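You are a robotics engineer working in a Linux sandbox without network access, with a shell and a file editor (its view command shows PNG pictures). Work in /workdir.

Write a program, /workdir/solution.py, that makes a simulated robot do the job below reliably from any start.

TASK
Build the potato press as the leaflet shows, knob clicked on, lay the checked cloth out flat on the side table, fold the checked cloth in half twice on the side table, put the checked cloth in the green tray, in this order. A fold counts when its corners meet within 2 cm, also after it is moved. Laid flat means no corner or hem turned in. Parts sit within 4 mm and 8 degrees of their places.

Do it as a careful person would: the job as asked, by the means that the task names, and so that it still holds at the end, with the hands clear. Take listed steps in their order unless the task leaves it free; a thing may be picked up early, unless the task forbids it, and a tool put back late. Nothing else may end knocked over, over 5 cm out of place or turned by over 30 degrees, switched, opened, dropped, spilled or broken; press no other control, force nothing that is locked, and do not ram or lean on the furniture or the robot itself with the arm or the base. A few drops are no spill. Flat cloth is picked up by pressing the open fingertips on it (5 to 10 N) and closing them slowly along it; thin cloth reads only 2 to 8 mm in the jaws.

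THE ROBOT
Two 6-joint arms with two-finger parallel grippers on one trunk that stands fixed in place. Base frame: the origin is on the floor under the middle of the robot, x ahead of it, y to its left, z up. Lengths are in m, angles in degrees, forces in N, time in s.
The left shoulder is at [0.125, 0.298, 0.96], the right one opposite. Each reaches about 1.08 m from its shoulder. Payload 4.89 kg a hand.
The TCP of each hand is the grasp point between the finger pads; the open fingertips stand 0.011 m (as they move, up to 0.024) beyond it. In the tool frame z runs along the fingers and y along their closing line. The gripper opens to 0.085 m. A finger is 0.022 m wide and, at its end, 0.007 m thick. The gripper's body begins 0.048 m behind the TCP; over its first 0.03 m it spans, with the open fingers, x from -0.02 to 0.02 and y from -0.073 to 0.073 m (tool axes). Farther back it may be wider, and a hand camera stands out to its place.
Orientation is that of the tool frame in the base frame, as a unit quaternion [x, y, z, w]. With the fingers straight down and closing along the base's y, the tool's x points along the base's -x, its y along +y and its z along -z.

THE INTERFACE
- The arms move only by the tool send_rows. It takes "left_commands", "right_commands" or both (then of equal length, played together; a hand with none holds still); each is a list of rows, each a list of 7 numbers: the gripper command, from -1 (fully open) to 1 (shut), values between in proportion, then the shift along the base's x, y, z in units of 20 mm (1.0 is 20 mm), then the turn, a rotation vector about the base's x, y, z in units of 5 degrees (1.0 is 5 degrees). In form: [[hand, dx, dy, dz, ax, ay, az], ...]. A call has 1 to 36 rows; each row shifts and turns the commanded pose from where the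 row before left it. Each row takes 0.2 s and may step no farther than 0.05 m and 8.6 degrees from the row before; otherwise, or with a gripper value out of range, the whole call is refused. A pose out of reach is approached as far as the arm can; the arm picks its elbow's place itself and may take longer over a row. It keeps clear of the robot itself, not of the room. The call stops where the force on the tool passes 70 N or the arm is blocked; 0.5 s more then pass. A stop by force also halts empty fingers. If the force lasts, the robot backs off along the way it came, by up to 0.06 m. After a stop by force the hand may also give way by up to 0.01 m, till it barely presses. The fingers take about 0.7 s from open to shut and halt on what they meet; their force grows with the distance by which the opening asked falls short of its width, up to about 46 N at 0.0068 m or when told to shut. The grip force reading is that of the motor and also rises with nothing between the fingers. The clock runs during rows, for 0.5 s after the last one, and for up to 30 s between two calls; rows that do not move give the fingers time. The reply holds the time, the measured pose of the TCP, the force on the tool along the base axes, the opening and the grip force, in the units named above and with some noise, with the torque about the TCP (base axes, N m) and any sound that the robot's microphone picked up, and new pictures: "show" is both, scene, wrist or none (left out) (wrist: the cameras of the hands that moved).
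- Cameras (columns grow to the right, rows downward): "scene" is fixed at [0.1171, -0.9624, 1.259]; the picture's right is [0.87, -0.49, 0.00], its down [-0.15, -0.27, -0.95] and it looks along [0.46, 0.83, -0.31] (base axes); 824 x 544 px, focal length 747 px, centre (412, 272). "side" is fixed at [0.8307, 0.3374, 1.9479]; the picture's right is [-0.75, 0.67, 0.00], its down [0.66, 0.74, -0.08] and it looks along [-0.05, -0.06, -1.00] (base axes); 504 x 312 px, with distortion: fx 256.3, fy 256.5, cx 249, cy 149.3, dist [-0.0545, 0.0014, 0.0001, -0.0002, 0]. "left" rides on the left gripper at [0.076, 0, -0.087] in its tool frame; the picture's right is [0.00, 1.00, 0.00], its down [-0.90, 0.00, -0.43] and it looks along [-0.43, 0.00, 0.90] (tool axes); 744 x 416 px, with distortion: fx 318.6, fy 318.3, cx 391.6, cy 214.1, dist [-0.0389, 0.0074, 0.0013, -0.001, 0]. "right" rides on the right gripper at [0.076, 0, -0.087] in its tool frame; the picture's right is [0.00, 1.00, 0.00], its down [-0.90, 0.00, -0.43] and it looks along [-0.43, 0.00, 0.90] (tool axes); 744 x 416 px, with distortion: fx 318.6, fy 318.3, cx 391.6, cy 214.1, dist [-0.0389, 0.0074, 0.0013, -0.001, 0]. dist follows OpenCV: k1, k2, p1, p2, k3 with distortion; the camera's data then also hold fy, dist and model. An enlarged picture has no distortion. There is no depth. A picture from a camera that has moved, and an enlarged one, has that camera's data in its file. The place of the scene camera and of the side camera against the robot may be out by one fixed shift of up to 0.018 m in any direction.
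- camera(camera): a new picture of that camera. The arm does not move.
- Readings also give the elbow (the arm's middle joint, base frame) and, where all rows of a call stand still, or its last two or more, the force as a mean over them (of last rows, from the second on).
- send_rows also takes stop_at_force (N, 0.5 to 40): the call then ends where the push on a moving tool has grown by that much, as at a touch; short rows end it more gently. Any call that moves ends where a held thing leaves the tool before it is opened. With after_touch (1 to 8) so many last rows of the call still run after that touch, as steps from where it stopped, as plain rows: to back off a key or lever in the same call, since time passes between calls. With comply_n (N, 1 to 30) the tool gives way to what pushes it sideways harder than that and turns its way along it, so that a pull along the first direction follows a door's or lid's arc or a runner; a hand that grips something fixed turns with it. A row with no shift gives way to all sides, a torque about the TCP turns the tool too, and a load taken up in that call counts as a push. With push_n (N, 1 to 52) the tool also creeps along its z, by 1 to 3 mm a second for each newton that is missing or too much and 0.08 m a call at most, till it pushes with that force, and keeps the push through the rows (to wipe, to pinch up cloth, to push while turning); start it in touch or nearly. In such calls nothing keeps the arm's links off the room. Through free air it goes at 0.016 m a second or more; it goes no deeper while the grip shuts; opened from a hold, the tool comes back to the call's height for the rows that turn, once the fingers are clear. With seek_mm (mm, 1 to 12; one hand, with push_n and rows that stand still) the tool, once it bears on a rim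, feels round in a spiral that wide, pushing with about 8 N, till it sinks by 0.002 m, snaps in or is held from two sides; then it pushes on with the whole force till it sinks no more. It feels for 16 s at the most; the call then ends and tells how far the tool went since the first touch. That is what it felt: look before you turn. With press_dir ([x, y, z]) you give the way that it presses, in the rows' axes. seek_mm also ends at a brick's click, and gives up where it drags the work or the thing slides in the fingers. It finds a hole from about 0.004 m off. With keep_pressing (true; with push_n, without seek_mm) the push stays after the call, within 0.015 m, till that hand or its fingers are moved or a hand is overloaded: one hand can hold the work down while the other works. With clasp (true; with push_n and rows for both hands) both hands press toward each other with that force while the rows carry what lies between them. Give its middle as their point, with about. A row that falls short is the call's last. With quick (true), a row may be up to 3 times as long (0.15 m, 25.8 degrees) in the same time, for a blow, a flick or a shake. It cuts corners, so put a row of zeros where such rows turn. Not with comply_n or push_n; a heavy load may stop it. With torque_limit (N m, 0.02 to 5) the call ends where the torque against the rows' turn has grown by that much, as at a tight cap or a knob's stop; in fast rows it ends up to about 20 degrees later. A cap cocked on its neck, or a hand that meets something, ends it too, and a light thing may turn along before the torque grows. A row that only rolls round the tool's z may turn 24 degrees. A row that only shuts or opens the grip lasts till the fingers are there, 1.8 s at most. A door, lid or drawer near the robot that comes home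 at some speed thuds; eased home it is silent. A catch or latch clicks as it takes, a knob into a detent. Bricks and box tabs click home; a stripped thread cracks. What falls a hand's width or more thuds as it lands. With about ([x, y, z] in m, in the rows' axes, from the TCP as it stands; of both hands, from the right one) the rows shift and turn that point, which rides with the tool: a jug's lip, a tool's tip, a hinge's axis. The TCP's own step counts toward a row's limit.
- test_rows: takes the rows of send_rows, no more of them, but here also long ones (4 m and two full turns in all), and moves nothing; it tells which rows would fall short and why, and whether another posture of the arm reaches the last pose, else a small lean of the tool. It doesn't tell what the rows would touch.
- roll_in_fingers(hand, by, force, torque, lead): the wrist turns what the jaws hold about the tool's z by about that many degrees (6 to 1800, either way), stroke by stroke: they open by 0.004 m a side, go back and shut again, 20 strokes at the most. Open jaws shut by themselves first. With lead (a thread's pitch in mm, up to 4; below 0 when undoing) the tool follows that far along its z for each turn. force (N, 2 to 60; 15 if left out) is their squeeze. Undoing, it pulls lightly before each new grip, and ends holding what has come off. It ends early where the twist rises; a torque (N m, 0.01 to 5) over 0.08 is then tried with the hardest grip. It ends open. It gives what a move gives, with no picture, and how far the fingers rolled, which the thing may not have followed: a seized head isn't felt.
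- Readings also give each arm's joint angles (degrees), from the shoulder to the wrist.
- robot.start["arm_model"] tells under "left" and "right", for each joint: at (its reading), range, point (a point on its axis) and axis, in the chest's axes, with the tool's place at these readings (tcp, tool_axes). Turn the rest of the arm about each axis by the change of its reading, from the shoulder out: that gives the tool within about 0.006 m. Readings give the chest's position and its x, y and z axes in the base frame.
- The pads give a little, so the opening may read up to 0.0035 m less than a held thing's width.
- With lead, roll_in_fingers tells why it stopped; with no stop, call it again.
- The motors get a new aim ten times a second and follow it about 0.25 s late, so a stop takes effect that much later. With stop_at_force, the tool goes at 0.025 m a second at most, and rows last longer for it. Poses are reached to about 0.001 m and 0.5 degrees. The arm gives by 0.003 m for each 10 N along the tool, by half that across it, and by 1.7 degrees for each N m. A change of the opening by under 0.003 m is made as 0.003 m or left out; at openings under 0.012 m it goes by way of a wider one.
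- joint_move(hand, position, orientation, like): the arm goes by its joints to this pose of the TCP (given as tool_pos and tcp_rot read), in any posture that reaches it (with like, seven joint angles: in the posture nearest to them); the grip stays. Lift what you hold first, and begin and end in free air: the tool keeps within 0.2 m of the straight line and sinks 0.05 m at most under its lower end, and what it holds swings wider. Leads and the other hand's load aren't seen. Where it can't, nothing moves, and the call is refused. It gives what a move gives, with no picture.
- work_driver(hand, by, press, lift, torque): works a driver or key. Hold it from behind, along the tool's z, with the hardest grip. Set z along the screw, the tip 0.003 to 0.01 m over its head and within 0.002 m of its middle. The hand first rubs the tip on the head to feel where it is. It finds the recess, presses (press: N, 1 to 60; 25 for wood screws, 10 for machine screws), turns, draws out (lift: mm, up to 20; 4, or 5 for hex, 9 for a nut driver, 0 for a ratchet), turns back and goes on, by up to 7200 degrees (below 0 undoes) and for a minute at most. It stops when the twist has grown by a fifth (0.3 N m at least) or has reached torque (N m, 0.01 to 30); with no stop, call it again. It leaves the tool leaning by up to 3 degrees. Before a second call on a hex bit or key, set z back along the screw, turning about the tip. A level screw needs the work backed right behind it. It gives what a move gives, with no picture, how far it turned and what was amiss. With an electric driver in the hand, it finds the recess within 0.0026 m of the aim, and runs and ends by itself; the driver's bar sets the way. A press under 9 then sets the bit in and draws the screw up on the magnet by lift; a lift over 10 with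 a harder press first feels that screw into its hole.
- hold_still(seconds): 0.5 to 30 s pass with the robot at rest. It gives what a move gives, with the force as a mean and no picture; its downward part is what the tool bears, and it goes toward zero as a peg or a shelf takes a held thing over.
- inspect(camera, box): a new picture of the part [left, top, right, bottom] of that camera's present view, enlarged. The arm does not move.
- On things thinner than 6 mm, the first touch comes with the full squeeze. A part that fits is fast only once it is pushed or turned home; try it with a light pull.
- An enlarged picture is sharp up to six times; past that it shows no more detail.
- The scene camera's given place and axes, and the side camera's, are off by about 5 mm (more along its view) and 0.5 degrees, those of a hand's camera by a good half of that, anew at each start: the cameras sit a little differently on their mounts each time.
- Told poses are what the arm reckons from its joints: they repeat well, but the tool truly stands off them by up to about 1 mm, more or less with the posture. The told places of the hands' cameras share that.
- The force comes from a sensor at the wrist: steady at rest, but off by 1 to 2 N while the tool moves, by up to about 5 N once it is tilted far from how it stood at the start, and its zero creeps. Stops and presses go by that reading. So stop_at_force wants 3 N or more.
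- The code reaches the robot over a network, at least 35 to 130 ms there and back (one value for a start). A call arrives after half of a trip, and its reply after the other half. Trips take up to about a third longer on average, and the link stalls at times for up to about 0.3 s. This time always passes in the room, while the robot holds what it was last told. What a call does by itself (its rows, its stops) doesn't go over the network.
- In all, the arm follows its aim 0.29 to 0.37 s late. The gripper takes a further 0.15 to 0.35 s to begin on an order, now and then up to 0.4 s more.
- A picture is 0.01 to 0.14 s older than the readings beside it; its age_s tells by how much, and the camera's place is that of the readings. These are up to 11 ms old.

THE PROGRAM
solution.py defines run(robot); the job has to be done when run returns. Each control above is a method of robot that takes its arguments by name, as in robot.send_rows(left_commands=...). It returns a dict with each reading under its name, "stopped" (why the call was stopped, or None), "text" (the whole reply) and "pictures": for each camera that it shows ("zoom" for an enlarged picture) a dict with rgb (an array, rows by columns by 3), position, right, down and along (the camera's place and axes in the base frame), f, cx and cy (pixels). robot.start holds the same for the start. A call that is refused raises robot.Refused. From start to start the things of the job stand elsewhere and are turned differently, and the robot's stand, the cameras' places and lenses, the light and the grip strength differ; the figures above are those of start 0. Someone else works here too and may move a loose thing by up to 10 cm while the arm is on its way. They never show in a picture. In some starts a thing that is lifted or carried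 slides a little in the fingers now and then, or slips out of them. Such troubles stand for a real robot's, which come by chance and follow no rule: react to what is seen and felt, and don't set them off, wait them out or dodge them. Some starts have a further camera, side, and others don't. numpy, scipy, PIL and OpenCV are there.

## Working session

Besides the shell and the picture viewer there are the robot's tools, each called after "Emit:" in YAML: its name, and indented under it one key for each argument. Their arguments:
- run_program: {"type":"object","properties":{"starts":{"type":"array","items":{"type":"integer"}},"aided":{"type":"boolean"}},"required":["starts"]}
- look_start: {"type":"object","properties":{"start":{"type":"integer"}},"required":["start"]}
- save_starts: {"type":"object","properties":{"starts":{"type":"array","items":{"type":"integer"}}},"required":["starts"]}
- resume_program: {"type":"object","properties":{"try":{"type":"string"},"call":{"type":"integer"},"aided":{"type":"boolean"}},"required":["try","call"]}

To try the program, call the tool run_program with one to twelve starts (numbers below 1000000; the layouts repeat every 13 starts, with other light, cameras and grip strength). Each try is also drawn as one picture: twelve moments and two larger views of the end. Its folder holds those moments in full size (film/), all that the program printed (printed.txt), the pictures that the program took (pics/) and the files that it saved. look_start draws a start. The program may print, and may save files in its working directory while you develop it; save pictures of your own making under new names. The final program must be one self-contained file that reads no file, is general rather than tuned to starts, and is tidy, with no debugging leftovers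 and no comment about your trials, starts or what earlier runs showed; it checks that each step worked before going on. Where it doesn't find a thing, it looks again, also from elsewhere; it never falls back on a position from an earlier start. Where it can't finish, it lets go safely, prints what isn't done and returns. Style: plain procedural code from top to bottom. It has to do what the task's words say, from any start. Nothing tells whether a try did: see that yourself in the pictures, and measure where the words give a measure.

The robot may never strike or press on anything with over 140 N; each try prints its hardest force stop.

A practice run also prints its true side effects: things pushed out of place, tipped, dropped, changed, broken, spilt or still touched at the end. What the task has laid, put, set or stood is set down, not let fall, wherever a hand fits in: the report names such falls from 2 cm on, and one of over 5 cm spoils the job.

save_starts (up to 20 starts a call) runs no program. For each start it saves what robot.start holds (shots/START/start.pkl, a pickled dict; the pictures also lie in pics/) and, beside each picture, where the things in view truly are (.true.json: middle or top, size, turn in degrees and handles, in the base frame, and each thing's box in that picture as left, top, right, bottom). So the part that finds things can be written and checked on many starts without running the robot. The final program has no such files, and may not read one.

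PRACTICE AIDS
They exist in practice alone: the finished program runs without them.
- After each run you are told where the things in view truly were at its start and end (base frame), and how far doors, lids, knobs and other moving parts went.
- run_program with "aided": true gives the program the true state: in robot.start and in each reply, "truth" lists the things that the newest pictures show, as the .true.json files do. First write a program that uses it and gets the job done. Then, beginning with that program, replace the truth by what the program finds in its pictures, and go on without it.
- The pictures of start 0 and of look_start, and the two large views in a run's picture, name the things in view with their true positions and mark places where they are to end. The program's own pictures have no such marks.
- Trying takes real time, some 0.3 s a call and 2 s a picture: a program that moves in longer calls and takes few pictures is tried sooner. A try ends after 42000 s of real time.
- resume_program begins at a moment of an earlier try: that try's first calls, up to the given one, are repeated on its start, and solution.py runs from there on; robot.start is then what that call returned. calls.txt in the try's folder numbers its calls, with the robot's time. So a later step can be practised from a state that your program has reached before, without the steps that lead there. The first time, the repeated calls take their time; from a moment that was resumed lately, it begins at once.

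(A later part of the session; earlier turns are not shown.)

View /workdir/m.png

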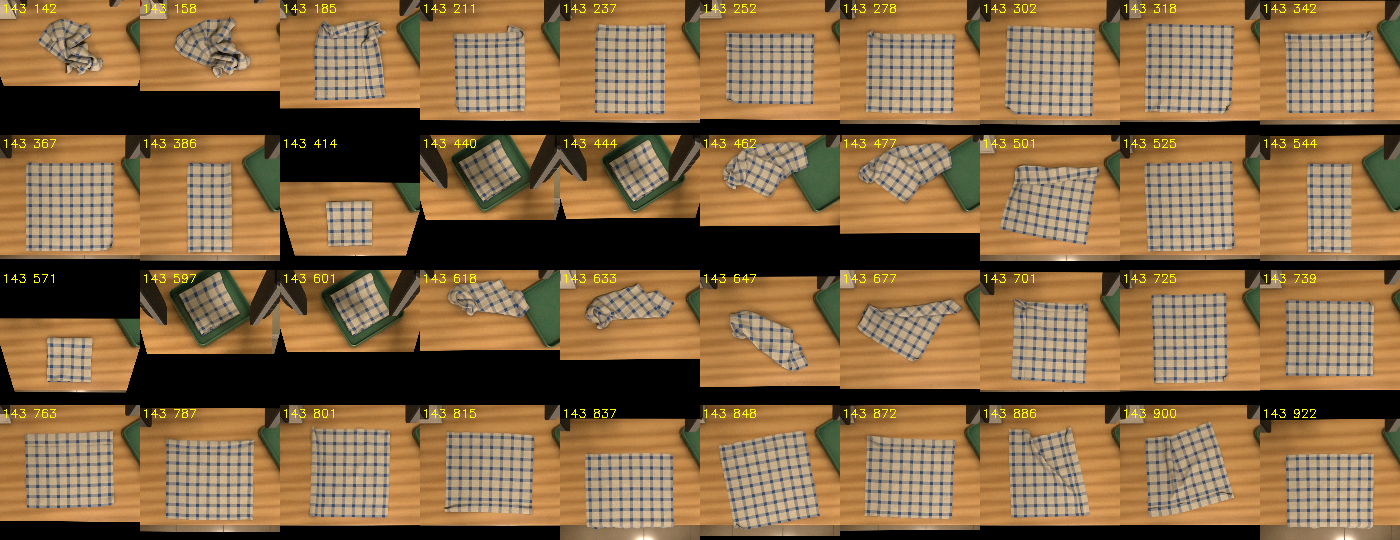

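```bash
cd /workdir && wc -l src/*.py && cat src/10_head.py src/50_cloth.py
```

```text
   83 src/10_head.py
  131 src/20_vision.py
  111 src/25_flat_vision.py
  171 src/30_arms.py
  227 src/40_press.py
  403 src/50_cloth.py
   43 src/60_run.py
 1169 total
"""Build the potato press, spread the checked cloth, fold it twice and lay it in the green tray.

Lengths are in metres and angles in degrees, in the base frame. Poses are poses of the fingertips.
"""
import cv2
import numpy as np
from scipy.optimize import least_squares
from scipy.spatial.transform import Rotation

HANDS = ("left", "right")
SIDE = {"left": 1, "right": -1}
ACROSS = {"left": -90, "right": 90}  # yaws at which the fingers shut along x, the cameras outward
ARM_BASE = {"left": np.array([0.06, 0.42, 0.96]), "right": np.array([0.06, -0.42, 0.96])}
FINGERS_DOWN = Rotation.from_quat([0, 1, 0, 0])
TIP = 0.024            # how far the shut fingertips stand beyond the TCP
OPEN = 0.085           # widest opening of the fingers
TABLE = 0.74           # height of the side table
CLOTH = 0.333          # side of the cloth
OVERHANG = 0.023       # how far the cloth stands over the table's edge to be clamped
LEAN = 58              # how far the fingers lean from upright to clamp it
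FOLDED_HOLD = 0.056    # half the distance between the hands on the folded cloth
TRAY = 0.225           # outer side of the tray
RIM = 0.025            # height of the tray's rim
FLOOR = TABLE + 0.004  # height of the tray's floor

# How the round things look from above. rings: (height, radius) of the circles that make the outline;
# patch: radii between which the colour is taken; colour: see colours(); edge: weights of red, green
# and blue under which the thing is brighter than what lies round it; least: the likeness it must have.
PALE, DARK, RED, BRIGHT = (-1, 0, 1), (-1, 0, 0), (1, -1, 0), (0, 1, 0)
LOOKS = {
    "beaker": dict(rings=[(0.075, 0.0427)], patch=(0, 0.038), colour=(0.42, 0.18, -0.2), edge=PALE, least=0.4),
    "sieve": dict(rings=[(0.046, 0.047), (0.07, 0.0405)], patch=(0, 0.038), colour=(0.6, 0.22, -0.5), edge=PALE, least=0.45),
    "plunger": dict(rings=[(0.009, 0.036), (0.0, 0.036)], patch=(0.012, 0.031), colour=(0.55, 0.19, -1.2), edge=DARK, least=0.58),
    "lid": dict(rings=[(0.009, 0.043)], patch=(0.022, 0.04), colour=(0.62, 0.23, 0.45), edge=PALE, least=0.55),
    "knob": dict(rings=[(0.026, 0.02)], patch=(0, 0.015), colour=(-0.7, -0.9, -0.9), edge=RED, least=0.62),
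    "filled sieve": dict(rings=[(0.046, 0.047), (0.07, 0.0405)], patch=(0, 0.038), colour=(0.46, 0.15, -1.75), edge=PALE, least=0.45),
    "pin": dict(rings=[(0.098, 0.005)], edge=BRIGHT),
}

# The parts in the leaflet's order. top, grip: heights of its top and of the fingertips on it; opening,
# width: of the fingers before and after they shut; rise: how much higher it sits in the press than on
# the table; onto: what the press looks like before, with the rise and the top of that.
PARTS = {
    "sieve": dict(top=0.07, grip=0.042, opening=0.085, width=0.0805, rise=0.03, onto=("beaker", 0.0, 0.075)),
    "plunger": dict(top=0.098, grip=0.06, opening=0.04, width=0.0177, rise=0.033, onto=("sieve", 0.03, 0.1)),
    "lid": dict(top=0.022, grip=0.0115, opening=0.05, width=0.0347, rise=0.094, onto=("filled sieve", 0.03, 0.131)),
    "knob": dict(top=0.03, grip=0.008, opening=0.058, width=0.0397, rise=0.119, onto=("lid", 0.094, 0.131)),
}
ABOVE_PRESS = TABLE + 0.165  # the fingertips pass over everything at this height
ATTEMPTS = 4                 # how often the cloth is spread and folded afresh at most
ROUNDS = 16                  # how often the cloth is taken up at most to get it flat
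STEPS = ("build the press", "lay the cloth flat", "fold it twice", "put it in the tray")
LOOKOUTS = ((0.73, 0.5), (0.76, 0.15), (0.84, 0.62), (0.76, -0.1), (0.9, 0.35))

state = {}


class Failed(Exception):
    """A step did not work."""


# ---------------------------------------------------------------- geometry

def unit(v):
    return np.asarray(v, float) / np.linalg.norm(v)


def heading(v):
    return float(np.degrees(np.arctan2(v[1], v[0])))


def along(angle):
    return np.stack([np.cos(np.radians(angle)), np.sin(np.radians(angle))], -1)


def wrap(angle, period=360):
    return (angle + period / 2) % period - period / 2


def distance(a, b):
    return float(np.linalg.norm(np.subtract(a, b)))


# ---------------------------------------------------------------- the cloth

def note_tray(middle, angle):
    """Note the tray's middle, the heading of its sides, and the y that its leftmost part has."""
    state["tray"], state["tray heading"] = middle, angle
    state["tray side"] = middle[1] + (TRAY / 2 - 0.015) * np.abs(along(angle)).sum() + 0.015


def find_tray():
    park("right")
    note_tray(*search("green tray", tray_in, ((0.74, 0.0), (0.7, -0.1), (0.8, 0.1)) + LOOKOUTS))


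def near_tray(place, margin):
    offsets = along(state["tray heading"] + np.array([0, 90])) @ (place - state["tray"])
    return np.linalg.norm(np.maximum(np.abs(offsets) - TRAY / 2, 0)) < margin


def find_cloth(y):
    """Look for the cloth, first about this y, then closely from straight above it."""
    def recognise(picture):
        cloth, tray = cloth_in(picture), tray_in(picture)
        if tray and distance(tray[0], state["tray"]) > 0.015:
            note_tray(*tray)
        return cloth["hem"] if cloth["area"] > 0.01 else None

    park("right")
    hem = search("cloth", recognise, ((state["edge"] + 0.12, y),) + LOOKOUTS)
    middle, size = (hem.min(0) + hem.max(0)) / 2, np.ptp(hem, axis=0).max()
    point = np.array([hem[:, 0].min() + 0.09, middle[1], TABLE + max(0.25, 1.45 * size - 0.111)])
    while spare_reach("left", point, FINGERS_DOWN) < 0.012:
        point[0] -= 0.01
    move({"left": [(point, FINGERS_DOWN)]})
    cloth = cloth_in(look(middle, TABLE, size / 2 + 0.05))
    if cloth["area"] < 0.01:
        raise Failed("the cloth is not where it was")
    return cloth


def over_cloth(hand, place, height, yaw, give=None):
    """A pose over the cloth. Raised on the left side, the right hand leans so that the left arm passes it."""
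    lean = np.interp(place[1], (0.15, 0.27), (0, 20)) * np.interp(height, (0.03, 0.1), (0, 1)) if hand == "right" else 0
    return pose(hand, place, TABLE + height, yaw, lean, 90, give)


def reach_over(spots, bite):
    """Bring the open fingertips close over the cloth. spots: place and yaw by hand."""
    paths = {}
    for hand, (place, yaw) in spots.items():
        outward = yaw if abs(wrap(yaw - heading(place - ARM_BASE[hand][:2]))) < 90 else yaw + 180
        heights = (0.12 if tip(hand)[2] > TABLE + 0.06 else 0.032, 0.032)
        paths[hand] = [over_cloth(hand, place, height, yaw, outward) for height in heights]
    move({hand: path[:1] for hand, path in paths.items()}, opening=bite)
    move({hand: path[1:] for hand, path in paths.items()}, step=0.023)


def set_on_table(hands):
    move({hand: shifted(hand, [0, 0, TABLE + 0.005 - tip(hand)[2]]) for hand in hands}, step=0.005, stop_at_force=12)
    if any(tip(hand)[2] > TABLE + 0.018 for hand in hands):
        raise Failed("the fingers met something over the cloth")


def pinch(hands, bite):
    """Press the open fingertips on the cloth, shut them slowly along it, and lift what they have gathered."""
    set_on_table(hands)
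    set_fingers(hands, [bite, bite, *np.arange(bite - 0.005, 0.0115, -0.005), 0, 0, 0], push_n=7, press_dir=[0, 0, -1])
    move({hand: shifted(hand, [0, 0, 0.02]) for hand in hands}, step=0.02)
    set_fingers(hands, [0.0])


def holds(hand, thinnest=0.0009, thickest=0.02):
    return thinnest < width(hand) < thickest


def check_cloth_held(hands, thinnest=0.0009, thickest=0.02):
    if not all(holds(hand, thinnest, thickest) for hand in hands):
        raise Failed("the cloth is not in the fingers as it should be")


def release(hands, opening=0.04):
    set_fingers(hands, [opening])
    move({hand: shifted(hand, [0, 0, 0.012], [0, 0, 0.03], [0, 0, 0.08]) for hand in hands})


def give_up_hold():
    """Lay whatever the fingers still hold of the cloth on the table, and let go of it."""
    hands = [hand for hand in HANDS if state["opening"][hand] == 0]
    if not hands:
        return
    places = np.array([tip(hand) for hand in hands])
    if places[:, 2].max() > TABLE + 0.06 and any(holds(hand) for hand in hands):
        ahead, sideways = state["edge"] + 0.32 - places[:, 0].max(), state["tray side"] + 0.2 - places[:, 1].mean()
        try:
            move({hand: [over_cloth(hand, tip(hand)[:2] + shift, height, yaw_of(hand))
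                         for shift, height in (((ahead / 2, sideways), 0.13), ((ahead, sideways), 0.02))] for hand in hands})
        except Failed:
            pass
    release(hands)


def take_tip(hand, place, inward, yaw):
    """Pinch a tip of the crumpled cloth; after a miss, farther in and with a wider bite."""
    for inset, bite in ((0.016, 0.04), (0.028, 0.055), (0.042, 0.055)):
        reach_over({hand: (place + inset * inward, yaw)}, bite)
        pinch([hand], bite)
        if holds(hand):
            return
    check_cloth_held([hand])


def draw_out(cloth, by):
    """Draw the cloth's left tip further to the left; where there is no room for that, draw its right tip near."""
    place = outmost_tip(cloth, 100)
    goal = place + by * along(80 if place[0] < state["edge"] + 0.28 else 110)
    if goal[1] > state["tray side"] + 0.45:
        place, goal = outmost_tip(cloth, -135), np.array([state["edge"] + 0.1, state["tray side"] + 0.07])
    inward = unit(cloth["middle"] - place)
    take_tip("left", place, inward, wrap(heading(inward) + 90, 180))
    move({"left": [pose("left", goal + tip("left")[:2] - place, TABLE + 0.008, yaw_of("left"))]}, step=0.02)
    release(["left"])


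def fetch_from_tray(cloth):
    """Pinch the cloth where it is nearest to the tray's middle, and lay it on the table."""
    places = np.vstack([cloth["middle"], cloth["hem"] + 0.2 * (cloth["middle"] - cloth["hem"])])
    place = places[np.argmin(np.linalg.norm(places - state["tray"], axis=1))]
    park("left")
    take_tip("right", place, unit(state["tray"] + 0.001 - place), 45)
    move({"right": [over_cloth("right", place, 0.3, 45)]})
    give_up_hold()


def take_tips(cloth):
    """Pinch the tips that stick out of the crumpled cloth to the left and toward the robot.

    Gives the yaws at which they hang untwisted, or None if one had first to be drawn out.
    """
    left = outmost_tip(cloth, 100)
    right = outmost_tip(cloth, 157, away_from=left)
    if near_tray(left, 0.035):
        return fetch_from_tray(cloth)
    if distance(left, right) < 0.165 or near_tray(right, 0.035) or right[0] > state["edge"] + 0.28:
        return draw_out(cloth, max(0.215 - distance(left, right), 0.05))
    inward, across = unit(cloth["middle"] - left), unit((cloth["middle"] - right) * [1, 0.5])
    yaw = wrap(heading(inward) + 90, 180)
    take_tip("left", left, inward, yaw)
    take_tip("right", right, across, (heading(across) + 35) / 2)
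    return {"left": wrap(yaw - 70 - heading(inward)), "right": 50}


def slide(ways):
    """Press the shut fingertips on the cloth and slide it along. ways: places and yaws by hand, from the first on."""
    hands = list(ways)
    reach_over({hand: way[0] for hand, way in ways.items()}, 0.0)
    set_on_table(hands)
    press_down(hands, 6, 5)
    move({hand: [pose(hand, place, tip(hand)[2], yaw) for place, yaw in way[1:]] for hand, way in ways.items()},
         step=0.015, push_n=6, press_dir=[0, 0, -1])
    move({hand: shifted(hand, [0, 0, 0.04]) for hand in hands}, step=0.025)


def draw_back(cloth):
    """Slide the cloth away from the table's edge, over which it hangs."""
    place = (cloth["middle"] + outmost_tip(cloth, 0)) / 2
    slide({"left": [(place, 0), (place + [min(0.08, state["edge"] + 0.36 - place[0]), 0], 0)]})


def turn_round(cloth, by):
    """Turn the cloth on the table by a quarter either way, with the fingertips near two opposite corners."""
    corners, goal = corners_of(cloth), np.array([state["edge"] + 0.2, state["tray side"] + 0.24])
    diagonal = corners[2] - corners[0] if by > 0 else corners[1] - corners[3]
    by += wrap(90 - heading(corners[1] - corners[0]), 90)
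    ways = {hand: [] for hand in HANDS}
    for share in np.linspace(0, 1, 7):
        middle, bearing = cloth["middle"] + min(2 * share, 1) * (goal - cloth["middle"]), heading(diagonal) + share * by
        for hand in HANDS:
            ways[hand].append((middle + SIDE[hand] * 0.35 * np.linalg.norm(diagonal) * along(bearing), bearing - 90))
    move({"left": [pose("left", ways["left"][0][0], TABLE + 0.2, 0)]})
    slide(ways)


def abreast(way, half, toe=0):
    """Poses of both hands side by side, toed in by an angle. way: their middle, height, lean and heading."""
    return {hand: [(np.append(middle + SIDE[hand] * half * along(toward + 90), TABLE + z),
                    leant(Rotation.from_euler("z", toward - 90 * SIDE[hand], degrees=True) * FINGERS_DOWN, lean, toward)
                    * Rotation.from_euler("y", -toe, degrees=True))
                   for middle, z, lean, toward in way] for hand in HANDS}


def clamp(y, half, toe=0):
    """Lift what overhangs the table's edge on the lower finger of each hand, and shut the upper finger on it."""
    lean = np.interp(y + half, (0.4, 0.45), (LEAN, LEAN - 6))  # the left wrist comes close to the shoulder there

    def lower_finger(opening, *way):
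        """Poses at which the lower fingertip is at these places, from the edge."""
        drawn_back = np.interp(opening, (0.035, 0.05, OPEN), (0, 0.002, 0.013))
        middles = np.array(way) + drawn_back * along(lean - 90) + opening / 2 * along(lean)
        edge = state["edge"] - 0.011 * np.sin(np.radians(toe))
        return abreast([((edge + x, y), z, lean, 0) for x, z in middles], half, toe)

    move(lower_finger(0.064, (-0.03, 0.05), (-0.046, 0.015), (-0.046, -0.034), (-0.004, -0.034)), step=0.025, opening=0.064)
    probe("clamp0")
    move(lower_finger(0.064, (-0.004, -0.005)), step=0.012)
    probe("clampA")
    for opening in (0.046, 0.028, 0.013):
        move(lower_finger(opening, (-0.003, -0.002)), step=0.005, opening=opening)
    set_fingers(HANDS, [0.0])
    probe("clamp1")


def loosen():
    """Open the leant fingers just enough to draw them off the cloth, the lower ones staying at their height."""
    opening = max(map(width, HANDS)) + 0.012
    move({hand: shifted(hand, *[[0, 0, 0.004]] * 3) for hand in HANDS}, opening=opening)


def take_corners(left, right):
    """Slide the near corners a little over the table's edge and clamp them there, which leaves no crease."""
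    hem, half, y = heading(left - right), distance(left, right) / 2, state["tray side"] + 0.19
    first, last = (left + right) / 2 + 0.047 * along(hem - 90), np.array([state["edge"] + 0.047 - OVERHANG, y])
    ways = {hand: [] for hand in HANDS}
    for share in np.linspace(0, 1, 4):
        middle, bearing = first + share * (last - first), hem + share * (90 - hem)
        for hand in HANDS:
            ways[hand].append((middle + SIDE[hand] * (half - 0.04) * along(bearing), bearing - 90 + ACROSS[hand]))
    slide(ways)
    clamp(y, half - 0.013)
    check_cloth_held(HANDS, 0.0004)
    return ACROSS


def side_by_side(y, half, way, yaws=ACROSS):
    """Poses of both hands on either side of a y. way: x beyond the table's edge, and height."""
    return {hand: [pose(hand, (state["edge"] + x, y + SIDE[hand] * half), TABLE + z, yaws[hand]) for x, z in way] for hand in HANDS}


def hang_up(y, half, yaws=ACROSS):
    """Lift the cloth till it hangs free before the table."""
    lift = {hand: [over_cloth(hand, tip(hand)[:2] - [0.02, 0], 0.16, yaws[hand])] for hand in HANDS}
    move({hand: lift[hand] + path for hand, path in side_by_side(y, half, ((0.025, 0.34), (-0.055, 0.32)), yaws).items()})
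    check_cloth_held(HANDS, 0.0004)


def spread(yaws):
    """Hang the cloth before the table, stretch it, draw it up over the edge and let its corners fall flat."""
    half = np.clip(distance(tip("left"), tip("right")) / 2 - 0.01, 0.095, 0.145 if yaws == ACROSS else 0.13)
    y = state["tray side"] + 0.03 + CLOTH / 2
    hang_up(y, half, yaws)
    taut = move({hand: shifted(hand, [0, SIDE[hand] * (0.16 - half), 0]) for hand in HANDS}, step=0.005, stop_at_force=4)
    check_cloth_held(HANDS, 0.0004)
    half = (tip("left")[1] - tip("right")[1]) / 2 - 0.001 * taut
    y = min(y, state["tray side"] + 0.075 + half)
    end = 0.305 if half > 0.14 else 0.315
    move(side_by_side(y, half, ((-0.045, 0.11), (0.045, 0.065), (end - 0.05, 0.065), (end, 0.06)), yaws))
    check_cloth_held(HANDS, 0.0004)
    creeping = [(end + 0.005 * row, 0.06 - 0.001 * row) for row in range(1, 7)]
    move(side_by_side(y, half, creeping + [(end + 0.045, 0.06), (end + 0.045, 0.1)], yaws), opening=0.02)


def lies_square(cloth, corners):
    """Whether the cloth shows its whole size, and lies where it can be folded."""
    return (cloth["area"] > 0.955 * CLOTH ** 2 and np.abs(sides_of(corners) - CLOTH - 0.002).max() < 0.014
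            and corner_gaps(cloth, corners).max() < 0.012 and abs(corners[0, 0] - corners[1, 0]) < 0.06
            and corners[:, 0].min() > state["edge"] - 0.002 and 0.008 < corners[:2, 0].mean() - state["edge"] < 0.06
            and corners[:, 1].min() < state["tray side"] + 0.08 and not near_tray((corners[0] + corners[3]) / 2, 0.005))


def lay_flat():
    """Spread the cloth out till nothing is turned in. Gives its corners.

    Each round by the corners turns the cloth over, and the table's edge opens a flap that faces it at the
    trailing hem. A flap at a side is brought there by a quarter turn, one on the other face by two.
    """
    trouble, rounds, in_vain = "the cloth does not come flat", 0, 0
    for _ in range(ROUNDS):
        try:
            make_room()
            cloth = find_cloth(state["tray side"] + 0.19)
            share, corners, hem = cloth["area"] / CLOTH ** 2, corners_of(cloth), near_hem(cloth)
            if rounds and lies_square(cloth, corners):
                return corners
            wide, long = (sides_of(corners) > CLOTH - 0.014).reshape(2, 2).all(0)
            if share < 0.9 and (cloth["hem"][:, 0] < state["edge"] + 0.002).sum() > 60:
                draw_back(cloth)
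            elif share > 0.68 and in_vain >= (1 if long and not wide else 2):
                in_vain, quarter = 0, -90 if rounds % 2 else 90
                turn_round(cloth, quarter)
                if wide and not long:
                    turn_round(find_cloth(state["tray side"] + 0.24), quarter)
            elif share < 0.42 or in_vain >= 3 or hem is None:
                rounds = in_vain = 0
                if yaws := take_tips(cloth):
                    spread(yaws)
            else:
                in_vain += 1
                spread(take_corners(*hem))
                rounds += 1
        except Failed as reason:
            trouble = reason
            give_up_hold()
    raise Failed(trouble)


def fold_once(corners):
    """Lift the cloth by the middles of its near and far hems and lay it down doubled. Gives the strip's corners."""
    near, far = corners[:2].mean(0), corners[2:].mean(0)
    inward = unit(far - near)
    move({"left": [pose("left", far, TABLE + 0.2, 0)]})
    reach_over({"left": (far - 0.016 * inward, heading(corners[2] - corners[3]) - 90),
                "right": (near + 0.015 * inward, heading(corners[1] - corners[0]) - 90)}, 0.05)
    pinch(HANDS, 0.05)
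    check_cloth_held(HANDS, thickest=0.0045)
    side, half = state["tray side"], distance(tip("left"), tip("right")) / 2
    move({hand: [over_cloth(hand, tip(hand)[:2], 0.08, yaw_of(hand))] for hand in HANDS}, step=0.03)
    way = ((0.21, 0.18), (0.31, 0.18), (0.32, 0.155), (0.27, 0.125), (0.22, 0.08), (0.16, 0.035), (0.11, 0.015), (0.06, 0.008))
    move({hand: [over_cloth(hand, (state["edge"] + 0.015 + CLOTH / 2 + SIDE[hand] * half, side + y), z, 0) for y, z in way]
          for hand in HANDS}, step=0.03)
    check_cloth_held(HANDS)
    release(HANDS)

    cloth = find_cloth(side + 0.12)
    corners = corners_of(cloth)
    if np.abs(sides_of(corners) - [0.17, 0.337, 0.17, 0.337]).max() > 0.014:
        raise Failed("the corners of the first fold do not meet")
    return corners


def clamp_folded(corners, toe=0):
    """Slide the folded cloth a little over the table's edge and clamp it there. Gives the y between the hands.

    The left hand takes the open corner; the right one keeps a little short of the fold, which is bulky.
    """
    edge, near, half = state["edge"], corners[:2].mean(0), FOLDED_HOLD
    move({"left": [pose("left", near + [0.08, half + 0.03], TABLE + 0.2, -90)]})
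    slide({hand: [(np.array([x + 0.07, near[1] + SIDE[hand] * half]), ACROSS[hand]) for x in (near[0], edge - OVERHANG)] for hand in HANDS})
    probe("slid")
    y = corners[1, 1] - 0.015 - half
    clamp(y, half, toe)
    check_cloth_held(HANDS, 0.0012)
    return y


def fold_again(corners):
    """Take the strip by its near end, draw it up over the edge and lay that end back on the other.

    Gives the corners of the folded cloth.
    """
    edge, half, y = state["edge"], FOLDED_HOLD, state["tray side"] + 0.14
    clamp_folded(corners)
    bite = (tip("left")[0] + tip("right")[0]) / 2 - edge + OVERHANG
    hang_up(y, half)
    probe("f2hang")
    end = sides_of(corners)[1::2].mean() - bite + 0.01
    move(side_by_side(y, half, ((-0.045, 0.11), (0.045, 0.06), (end - 0.06, 0.05), (end, 0.05))))
    probe("f2drawn")
    move(side_by_side(y, half, ((0.297, 0.09), (0.257, 0.12), (0.207, 0.13))), step=0.025)

    picture, inside = look(), np.array([edge + 0.085, y + half - 0.04])
    lower_end = hem_from(picture, inside, 180)[0]
    aside = 1.15 * (hem_from(picture, inside, 90)[1] - y - half - 0.017)
    probe("f2top", lower_end, aside)
    back = np.array([lower_end + bite + 0.002, y + aside])
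    toward = 1.5 * heading((CLOTH, -aside))
    way = ((0.08, 0.11, 30), (0.035, 0.07, 50), (0.008, 0.03, LEAN), (0.0, 0.012, LEAN))
    move(abreast([(back + x * along(toward), z, lean, toward) for x, z, lean in way], half), step=0.02)
    check_cloth_held(HANDS, 0.0012)
    probe("f2laid")
    loosen()
    move(abreast([(back - [0.028, 0], 0.025, LEAN, 0)], half + 0.012), step=0.01)
    move(abreast([(back - [0.028, 0], 0.06, 55, 0), (back + [0.05, 0], 0.17, 10, 0)], half + 0.03), step=0.03)

    corners = corners_of(find_cloth(y))
    if np.abs(sides_of(corners) - 0.172).max() > 0.011:
        raise Failed("the corners of the second fold do not meet")
    return corners


def put_in_tray(corners):
    """Take the folded cloth by the side of its loose corners and draw it over the far rim into the tray."""
    half, toe = FOLDED_HOLD, 20
    find_tray()
    toward = wrap(state["tray heading"] - 10, 90) + 10
    tray = state["tray"] + 0.014 * along(toward + 90)
    y = clamp_folded(corners, toe)
    move(abreast([((state["edge"] + 0.02, y), 0.05, LEAN, 0), ((state["edge"] + 0.1, y), 0.19, 55, 0),
                  (tray + 0.125 * along(toward), 0.19, 58, toward)], half, toe))
    check_cloth_held(HANDS, 0.002)
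    probe("carry")
    way = ((0.125, 0.148, 58), (0.08, 0.135, 55), (0.04, 0.11, 50), (0.005, 0.075, 46), (-0.02, 0.045, 43), (-0.04, 0.025, 41), (-0.05, 0.016, 40))
    move(abreast([(tray + ahead * along(toward), z, lean, toward) for ahead, z, lean in way], half, toe), step=0.025)
    check_cloth_held(HANDS, 0.002)
    probe("intray")
    loosen()
    backward = np.append(-np.sin(np.radians(40)) * along(toward), np.cos(np.radians(40)))
    move({hand: shifted(hand, *np.outer([0.015, 0.035, 0.09], backward)) for hand in HANDS}, step=0.03)
    move({hand: [pose(hand, tip(hand)[:2] + [-0.03, 0.05 * SIDE[hand]], ABOVE_PRESS, -45 * SIDE[hand])] for hand in HANDS})

    cloth = find_cloth(tray[1])
    corners = corners_of(cloth)
    if not near_tray(cloth["middle"], 0.001) or np.abs(sides_of(corners) - 0.175).max() > 0.017:
        raise Failed("the cloth does not lie folded in the tray")
```

```bash
cd /workdir && cat src/60_run.py src/25_flat_vision.py && cat runs/030_start143/printed.txt | tail -20
```

```text
# ---------------------------------------------------------------- the job

def begin(robot):
    state.update({"robot": robot, "now": robot.start, "mount": np.zeros(6), "opening": dict.fromkeys(HANDS, OPEN),
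                  "press": None, "axis": None, "ruled out": [], "taken from": None})
    state["camera"] = call("camera", camera="left")["pictures"]["left"], turn_of("left"), tcp("left")
    park("right")


def clear_hands():
    for hand in reversed(HANDS):
        try:
            give_up_hold()
            park(hand)
        except Failed as reason:
            print(f"The {hand} hand is not parked:", reason)


def run(robot):
    done = 0
    try:
        begin(robot)
        build_press()
        done = 1
        state["edge"] = search("table's edge", front_edge, ((0.72, 0.1),) + LOOKOUTS)
        find_tray()
        for attempts_left in reversed(range(ATTEMPTS)):
            done = 1
            corners = lay_flat()
            try:
                done = 2
                corners = fold_again(fold_once(corners))
                done = 3
                put_in_tray(corners)
                break
            except Failed:
                if not attempts_left:
                    raise
                give_up_hold()
        print("Done:", ", ".join(STEPS))
    except Failed as reason:
        print("Not done:", ", ".join(STEPS[done:]), f"({reason})")
    clear_hands()
def greenness(seen):
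    return seen[..., 1] - 0.5 * seen[..., 0]


def largest_patch(mask, xy, weights):
    """Outline and filled mask of the connected patch that holds the most weight."""
    mask = cv2.morphologyEx(mask.astype(np.uint8), cv2.MORPH_OPEN, np.ones((3, 3), np.uint8))
    count, labels = cv2.connectedComponents(mask)
    totals = np.bincount(labels.ravel(), weights.ravel(), count)[1:]
    if not totals.any():
        return np.zeros((0, 2)), np.zeros_like(mask)
    contours, _ = cv2.findContours(np.uint8(labels == 1 + np.argmax(totals)), cv2.RETR_EXTERNAL, cv2.CHAIN_APPROX_NONE)
    columns, rows = contours[0][:, 0].T
    return xy[rows, columns], cv2.drawContours(np.zeros_like(mask), contours, 0, 1, -1)


def front_edge(picture):
    """The x of the table's front edge: where the wood begins, seen from the robot."""
    xy = grid(picture["position"][:2], 0.2, 0.001)
    tints = colours(picture, xy, TABLE)[..., 0]
    shown = np.isfinite(tints).any(1)
    tint, x = np.nanmedian(tints[shown], axis=1), xy[shown, 0, 0]
    first = np.argmax(np.convolve(tint < 0.2, np.ones(12), "valid") == 12)
    if first < 6:
        return None
    near = slice(first - 6, first + 7)
    return float(x[near][np.argmin(np.gradient(tint[near]))])


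def tray_in(picture):
    """The tray's middle and the heading of its sides, or None."""
    xy = grid(picture["position"][:2] + 0.15 * picture["along"][:2], 0.4, 0.002)
    mask = greenness(np.nan_to_num(colours(picture, xy, TABLE + RIM))) > 0.15
    rim, _ = largest_patch(mask, xy, mask)
    if len(rim) < 100:
        return None
    middle, sides, angle = cv2.minAreaRect(rim.astype(np.float32))
    return (np.array(middle), angle) if np.abs(np.subtract(sides, TRAY)).max() < 0.02 else None


def cloth_in(picture, z=TABLE + 0.002):
    """The cloth's outline over the table, its area, and how much of a small disc it covers at each point.

    That share is a half along a straight hem and a quarter at a square corner.
    """
    step = 0.001
    xy = grid(picture["position"][:2] + 0.1 * picture["along"][:2], 0.36, step)
    seen = np.nan_to_num(colours(picture, xy, z))
    woven = (seen[..., 0] > 0.3) & (greenness(seen) < 0.06) & (xy[..., 0] > state["edge"])
    checks = cv2.erode(np.uint8(woven & (seen[..., 0] > 1.05)), np.ones((3, 3), np.uint8))
    woven &= cv2.distanceTransform(1 - checks, cv2.DIST_L2, 3) < 0.055 / step
    hem, filled = largest_patch(woven, xy, checks)
    rows, columns = np.round((hem - xy[0, 0]) / step).astype(int).T
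    return dict(hem=hem, cover=ring_mean(filled, 0, 0.018, step)[rows, columns], area=filled.sum() * step ** 2,
                middle=xy[filled > 0].mean(0) if len(hem) else None)


def hem_from(picture, place, toward):
    """The point, from a place on the cloth toward a heading, where its tint gives way to the wood's."""
    line = place + np.arange(-0.02, 0.09, 0.001)[:, None] * along(toward)
    band = line[:, None] + np.arange(-0.02, 0.02, 0.001)[:, None] * along(toward + 90)
    tint = colours(picture, band, TABLE + 0.005)[..., 0].mean(1)
    beyond = np.flatnonzero(tint < tint[:30].min() - 0.2)
    if not len(beyond):
        raise Failed("the cloth's hem is not where it should be")
    return line[beyond[0]]


def outmost_tip(cloth, toward, away_from=None):
    """The pointed part of the cloth's outline that sticks out farthest toward a heading."""
    score = cloth["hem"] @ along(toward) - 0.6 * np.maximum(cloth["cover"] - 0.34, 0)
    if away_from is not None:
        score[np.linalg.norm(cloth["hem"] - away_from, axis=1) < 0.06] = -np.inf
    near = np.linalg.norm(cloth["hem"] - cloth["hem"][np.argmax(score)], axis=1) < 0.008
    return cloth["hem"][near][np.argmin(cloth["cover"][near])]


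def near_hem(cloth):
    """The left and right tip of a straight hem that faces the robot, or None."""
    for facing in (180, 160, -160, 140, -140):
        left, right = outmost_tip(cloth, facing - 45), outmost_tip(cloth, facing + 45)
        bearing = heading(left - right)
        bulge = ((cloth["hem"] - left) @ along(bearing + 90)).max()
        if 0.2 < distance(left, right) < CLOTH + 0.02 and bulge < 0.025 and abs(bearing - 90) < 50 and right[0] < state["edge"] + 0.28:
            return left, right
    return None


def corners_of(cloth):
    """Corners of the four straight lines that fit the outline: near right, near left, far left, far right."""
    middle, _, angle = cv2.minAreaRect(cloth["hem"].astype(np.float32))
    lines = []
    for bearing in wrap(angle, 90) + np.array([-90, 180, 90, 0]):
        out, sideways = (cloth["hem"] - middle) @ along(bearing), (cloth["hem"] - middle) @ along(bearing + 90)
        on_side = (out > 0) & (np.abs(sideways) < 0.8 * np.abs(sideways).max())
        slope, offset = np.linalg.lstsq(np.vander(sideways[on_side], 2), out[on_side], rcond=None)[0]
        lines.append(np.append(along(bearing) - slope * along(bearing + 90), -offset))
    crossings = np.cross(lines, np.roll(lines, -1, axis=0))
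    return middle + crossings[:, :2] / crossings[:, 2:]


def sides_of(corners):
    """Lengths of the near, left, far and right side."""
    return np.linalg.norm(corners - np.roll(corners, -1, axis=0), axis=1)


def corner_gaps(cloth, corners):
    """How far the outline falls short of each corner."""
    return np.linalg.norm(cloth["hem"][:, None] - corners, axis=2).min(0)


Not done: lay the cloth flat, fold it twice, put it in the tray (the cloth is not in the fingers as it should be)
```

```bash
cd /workdir && cat src/30_arms.py && sed -n 1,60p src/20_vision.py && ls runs/030_start143/pics | tr '\n' ' ' && cat dev/zs.py
```

```text
# ---------------------------------------------------------------- arms

def turn_of(hand):
    return Rotation.from_quat(state["now"][hand + "_tcp_rot"])


def tcp(hand):
    return np.array(state["now"][hand + "_tool_pos"], float)


def tip(hand):
    return tcp(hand) + turn_of(hand).apply([0, 0, TIP])


def width(hand):
    return state["now"][hand + "_grip_width"]


def yaw_of(hand):
    return heading(turn_of(hand).apply([0, 1, 0])) - 90


def leant(turn, lean, toward):
    """A turn of the hand, leant so that the fingers point toward a heading."""
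    return Rotation.from_rotvec(lean * np.append(along(toward - 90), 0), degrees=True) * turn


def spare_reach(hand, point, turn):
    """How much farther the arm could stretch with its fingertips at this pose."""
    fingers = turn.apply([0, 0, 1])
    wrist = point - (0.242 + TIP) * fingers - ARM_BASE[hand]
    swing = heading(wrist) + SIDE[hand] * np.degrees(np.arcsin(0.134 / np.hypot(*wrist[:2])))
    across = np.append(along(swing + 90), 0)
    forearm_end = wrist - 0.1 * unit(np.cross(fingers, across))
    return 0.816 - np.linalg.norm(forearm_end - (forearm_end @ across) * across)


def pose(hand, xy, z, yaw, lean=0.0, toward=0.0, give=None):
    """Fingertips at a place, turned by yaw and leant toward a heading.

    Where the arm needs it to reach, the hand leans further: away from the arm's base, or toward `give`.
    """
    point = np.array([xy[0], xy[1], z], float)
    turn = leant(Rotation.from_euler("z", yaw, degrees=True) * FINGERS_DOWN, lean, toward)
    give = heading(point - ARM_BASE[hand]) if give is None else give
    more = next((angle for angle in range(0, 44, 2) if spare_reach(hand, point, leant(turn, angle, give)) > 0.012), 44)
    return point, leant(turn, more, give)


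def shifted(hand, *shifts):
    """Poses that lie by these shifts from the hand's present one."""
    return [(tip(hand) + shift, turn_of(hand)) for shift in shifts]


def grip_command(opening):
    return float(np.clip(1 - 2 * opening / OPEN, -1, 1))


def call(control, **arguments):
    try:
        return getattr(state["robot"], control)(**arguments)
    except state["robot"].Refused as refusal:
        raise Failed(refusal)


def send(rows, **options):
    """Play rows for one hand or both. Tells whether a touch that was asked for ended them."""
    count = len(next(iter(rows.values())))
    for first in range(0, count, 36):
        state["now"] = call("send_rows", **{hand + "_commands": rows[hand][first:first + 36] for hand in rows}, **options)
        stopped = state["now"]["stopped"]
        if stopped and "stop_at_force" in options and "asked" in stopped:
            return True
        if stopped and "left the tool" in stopped:
            break
        if stopped:
            raise Failed(stopped)
    return False


def drawn_in(hand, point, turn):
    """A place on the way, drawn toward the arm's base if it is out of reach."""
    missing = max(0.004 - spare_reach(hand, point, turn), 0)
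    return point - missing * np.append(unit((point - ARM_BASE[hand])[:2]), 0)


def move(paths, step=0.04, opening=None, **options):
    """Take hands through lists of poses, together. Tells whether a touch that was asked for ended the way."""
    if opening is not None:
        state["opening"].update(dict.fromkeys(paths, opening))
    tracks = {hand: [(tip(hand), turn_of(hand))] for hand in paths}
    for goals in zip(*paths.values()):
        starts = [track[-1] for track in tracks.values()]
        shifts = [goal[0] - start[0] for start, goal in zip(starts, goals)]
        swings = [(goal[1] * start[1].inv()).as_rotvec() for start, goal in zip(starts, goals)]
        count = 1 + int(max(np.linalg.norm(shifts, axis=1).max() / step, np.linalg.norm(swings, axis=1).max() / np.radians(8)))
        for hand, start, shift, swing in zip(paths, starts, shifts, swings):
            for share in np.arange(1, count + 1) / count:
                turn = Rotation.from_rotvec(share * swing) * start[1]
                tracks[hand].append((drawn_in(hand, start[0] + share * shift, turn), turn))
    rows = {hand: [] for hand in paths}
    for hand, track in tracks.items():
        for (point, turn), (next_point, next_turn) in zip(track, track[1:]):
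            shift = next_point - point - next_turn.apply([0, 0, TIP]) + turn.apply([0, 0, TIP])
            swing = (next_turn * turn.inv()).as_rotvec(degrees=True)
            rows[hand].append([grip_command(state["opening"][hand]), *(shift / 0.02).tolist(), *(swing / 5).tolist()])
    if send(rows, **options):
        return True
    if any(distance(tip(hand), path[-1][0]) > 0.028 for hand, path in paths.items()):
        raise Failed(state["now"]["stopped"] or "an arm fell short of its aim")
    return False


def set_fingers(hands, openings, **options):
    """Take the fingers through some openings, a row each, while the hands stay."""
    state["opening"].update(dict.fromkeys(hands, openings[-1]))
    send({hand: [[grip_command(opening)] + [0.0] * 6 for opening in openings] for hand in hands}, **options)


def press_down(hands, force, rows, **options):
    set_fingers(hands, [0.0] * rows, push_n=force, press_dir=[0, 0, -1], **options)


def raise_hands(hands):
    """Raise empty hands till they pass over everything."""
    low = [hand for hand in hands if tip(hand)[2] < ABOVE_PRESS - 0.005]
    if low:
        move({hand: [pose(hand, tip(hand)[:2], ABOVE_PRESS, yaw_of(hand))] for hand in low})


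def park(hand):
    """Take a hand back from the table, out of the other's way."""
    place = (0.55, -0.3) if hand == "right" else (0.55, 0.5)
    if distance(tip(hand)[:2], place) > 0.01:
        raise_hands([hand])
        move({hand: [pose(hand, place, TABLE + 0.25, 0)]}, opening=OPEN)


def look(middle=None, z=TABLE, half=None):
    """A picture from the left hand's camera: all of it, or enlarged round a place."""
    if middle is None:
        picture = call("camera", camera="left")["pictures"]["left"]
    else:
        first, turn, point = state["camera"]
        change = turn_of("left") * turn.inv()
        camera = dict(first, position=tcp("left") + change.apply(first["position"] - point),
                      **{axis: change.apply(first[axis]) for axis in ("right", "down", "along")})
        pixel = project(camera, middle, z)
        size = half * camera["f"] / ((np.append(middle, z) - camera["position"]) @ camera["along"])
        box = np.clip([pixel - size, pixel + size], 0, first["rgb"].shape[1::-1])
        picture = call("inspect", camera="left", box=box.astype(int).ravel().tolist())["pictures"]["zoom"]
    return remounted(picture, state["mount"])


def look_over(middle, z, yaw, ahead, depth, half, opening=None):
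    """Bring the left camera `depth` above a place and `ahead` before it, and take an enlarged picture."""
    move({"left": [pose("left", middle + (0.076 - ahead) * along(yaw), z + depth - 0.111, yaw)]}, opening=opening)
    return look(middle, z, half)


def search(what, recognise, lookouts):
    """Look from one place after another until something is recognised in the picture."""
    raise_hands(["left"])
    for place in lookouts:
        move({"left": [pose("left", place, TABLE + 0.39, 0)]}, opening=OPEN)
        found = recognise(look())
        if found is not None:
            return found
    raise Failed(f"the {what} is not to be seen")


# ---------------------------------------------------------------- pictures

def remounted(picture, error):
    """The picture with its camera shifted and turned by the error of its mount, in its own axes."""
    axes = np.array([picture["right"], picture["down"], picture["along"]], float).T
    right, down, ahead = (axes @ Rotation.from_rotvec(error[3:]).as_matrix()).T
    return dict(picture, position=picture["position"] + axes @ error[:3], right=right, down=down, along=ahead)


def project(picture, xy, z):
    """Pixels at which points at height z show."""
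    xy = np.asarray(xy, float)
    ray = np.concatenate([xy, np.full_like(xy[..., :1], z)], -1) - picture["position"]
    depth = np.maximum(ray @ picture["along"], 1e-3)
    x, y = ray @ picture["right"] / depth, ray @ picture["down"] / depth
    k1, k2, p1, p2, _ = picture.get("dist", (0, 0, 0, 0, 0))
    r2 = np.minimum(x * x + y * y, 3.0)
    gain = 1 + k1 * r2 + k2 * r2 * r2
    x, y = x * gain + 2 * p1 * x * y + p2 * (r2 + 2 * x * x), y * gain + p1 * (r2 + 2 * y * y) + 2 * p2 * x * y
    return np.stack([x * picture["f"] + picture["cx"], y * picture.get("fy", picture["f"]) + picture["cy"]], -1)


def unproject(picture, pixels, z):
    """Where pixels of an enlarged picture lie at height z."""
    x, y = ((pixels - [picture["cx"], picture["cy"]]) / picture["f"]).T
    ray = np.outer(x, picture["right"]) + np.outer(y, picture["down"]) + picture["along"]
    return picture["position"][:2] + ray[:, :2] * ((z - picture["position"][2]) / ray[:, 2:])


def sample(picture, xy, z):
    """Colours of a grid of points at height z; NaN where the picture does not show them."""
    pixels = project(picture, xy, z).astype(np.float32)
    rgb = np.asarray(picture["rgb"], np.float32)
    return cv2.remap(rgb, pixels[..., 0], pixels[..., 1], cv2.INTER_LINEAR, borderValue=(np.nan,) * 3)


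def grid(middle, half, step):
    """Points of a square in the base's x (rows) and y (columns)."""
    offsets = np.arange(-half, half, step)
    return np.stack(np.meshgrid(middle[0] + offsets, middle[1] + offsets, indexing="ij"), -1)


def wood_colour(picture):
    """Colour of the table top in this picture: that of its most common orange."""
    rgb = cv2.blur(np.asarray(picture["rgb"], np.float32), (5, 5))[::4, ::4].reshape(-1, 3) + 2
    blue, green = np.log(rgb[:, 2] / rgb[:, 0]), np.log(rgb[:, 1] / rgb[:, 0])
    orange = (blue < -0.55) & (green > -0.6) & (green < -0.1) & (rgb[:, 0] > 0.4 * np.percentile(rgb[:, 0], 95))
    if orange.sum() < 50:
        return np.median(rgb, 0)
    orange &= blue < np.percentile(blue[orange], 25) + 0.2
    return np.median(rgb[orange], 0)


def colours(picture, xy, z):
    """Blue over red, green over red and brightness, as logarithms against the table top."""
    rgb = (cv2.GaussianBlur(sample(picture, xy, z), (0, 0), 0.8) + 2) / wood_colour(picture)
    logs = np.log(rgb)
    return np.stack([logs[..., 2] - logs[..., 0], logs[..., 1] - logs[..., 0], logs[..., 1]], -1)


000_left.json 000_left.png 000_right.json 000_right.png 000_scene.json 000_scene.png 000_side.json 000_side.png 001_left.json 001_left.png 005_left.json 005_left.png 007_zoom.json 007_zoom.png 009_zoom.json 009_zoom.png 012_zoom.json 012_zoom.png 014_zoom.json 014_zoom.png 016_left.json 016_left.png 019_left.json 019_left.png 021_zoom.json 021_zoom.png 023_left.json 023_left.png 030_zoom.json 030_zoom.png 040_zoom.json 040_zoom.png 042_left.json 042_left.png 045_zoom.json 045_zoom.png 047_left.json 047_left.png 053_zoom.json 053_zoom.png 063_zoom.json 063_zoom.png 066_left.json 066_left.png 068_zoom.json 068_zoom.png 070_left.json 070_left.png 080_left.json 080_left.png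 082_zoom.json 082_zoom.png 085_left.json 085_left.png 091_zoom.json 091_zoom.png 101_zoom.json 101_zoom.png 103_left.json 103_left.png 105_zoom.json 105_zoom.png 108_left.json 108_left.png 114_zoom.json 114_zoom.png 124_zoom.json 124_zoom.png 127_left.json 127_left.png 129_left.json 129_left.png 137_zoom.json 137_zoom.png 140_left.json 140_left.png 142_zoom.json 142_zoom.png 156_left.json 156_left.png 158_zoom.json 158_zoom.png 183_left.json 183_left.png 185_zoom.json 185_zoom.png 209_left.json 209_left.png 211_zoom.json 211_zoom.png 235_left.json 235_left.png 237_zoom.json 237_zoom.png 250_left.json 250_left.png 252_zoom.json 252_zoom.png 276_left.json 276_left.png 278_zoom.json 278_zoom.png 300_left.json 300_left.png 302_zoom.json 302_zoom.png 316_left.json 316_left.png 318_zoom.json 318_zoom.png 340_left.json 340_left.png 342_zoom.json 342_zoom.png 365_left.json 365_left.png 367_zoom.json 367_zoom.png 384_left.json 384_left.png 386_zoom.json 386_zoom.png 404_left.json 404_left.png 412_left.json 412_left.png 414_zoom.json 414_zoom.png 416_left.json 416_left.png 438_left.json 438_left.png 440_zoom.json 440_zoom.png 442_left.json 442_left.png 444_zoom.json 444_zoom.png 460_left.json 460_left.png 462_zoom.json 462_zoom.png 475_left.json 475_left.png 477_zoom.json 477_zoom.png 499_left.json 499_left.png 501_zoom.json 501_zoom.png 523_left.json 523_left.png 525_zoom.json 525_zoom.png 542_left.json 542_left.png 544_zoom.json 544_zoom.png 561_left.json 561_left.png 569_left.json 569_left.png 571_zoom.json 571_zoom.png 573_left.json 573_left.png 595_left.json 595_left.png 597_zoom.json 597_zoom.png 599_left.json 599_left.png 601_zoom.json 601_zoom.png 616_left.json 616_left.png 618_zoom.json 618_zoom.png 631_left.json 631_left.png 633_zoom.json 633_zoom.png 645_left.json 645_left.png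 647_zoom.json 647_zoom.png 675_left.json 675_left.png 677_zoom.json 677_zoom.png 699_left.json 699_left.png 701_zoom.json 701_zoom.png 723_left.json 723_left.png 725_zoom.json 725_zoom.png 737_left.json 737_left.png 739_zoom.json 739_zoom.png 761_left.json 761_left.png 763_zoom.json 763_zoom.png 785_left.json 785_left.png 787_zoom.json 787_zoom.png 799_left.json 799_left.png 801_zoom.json 801_zoom.png 813_left.json 813_left.png 815_zoom.json 815_zoom.png 835_left.json 835_left.png 837_zoom.json 837_zoom.png 846_left.json 846_left.png 848_zoom.json 848_zoom.png 870_left.json 870_left.png 872_zoom.json 872_zoom.png 884_left.json 884_left.png 886_zoom.json 886_zoom.png 898_left.json 898_left.png 900_zoom.json 900_zoom.png 920_left.json 920_left.png 922_zoom.json 922_zoom.png """zs.py RUN starts cols W [from] [to]: the program's enlarged cloth pictures of an unaided run"""
import sys; sys.path.insert(0,'/workdir/dev')
from vis import *
run,sel,cols,W=sys.argv[1],sys.argv[2].split(','),int(sys.argv[3]),int(sys.argv[4]); a=int(sys.argv[5]) if len(sys.argv)>5 else 0; b=int(sys.argv[6]) if len(sys.argv)>6 else 9999
ims=[]
for n in sel:
    for f in sorted(glob.glob(f'/workdir/runs/{run}_start{n}/pics/*zoom.png')):
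        j=json.load(open(f[:-4]+'.json')); k=int(os.path.basename(f)[:3])
        P=np.array(j['position'])
        if not(a<=k<=b) or P[2]<1.09 or P[1]>0.42: continue
        p=dict(j,rgb=cv2.imread(f)[...,::-1].copy()); p={q:(np.array(v) if isinstance(v,list) else v) for q,v in p.items()}
        im=bright(rect(p,0.54,1.06,P[1]-.27,P[1]+.27,0.742,0.54/W)); cv2.putText(im,f'{n} {k}',(2,12),0,.4,(0,255,255),1); ims.append(im)
tile(ims,cols); print(len(ims))
```

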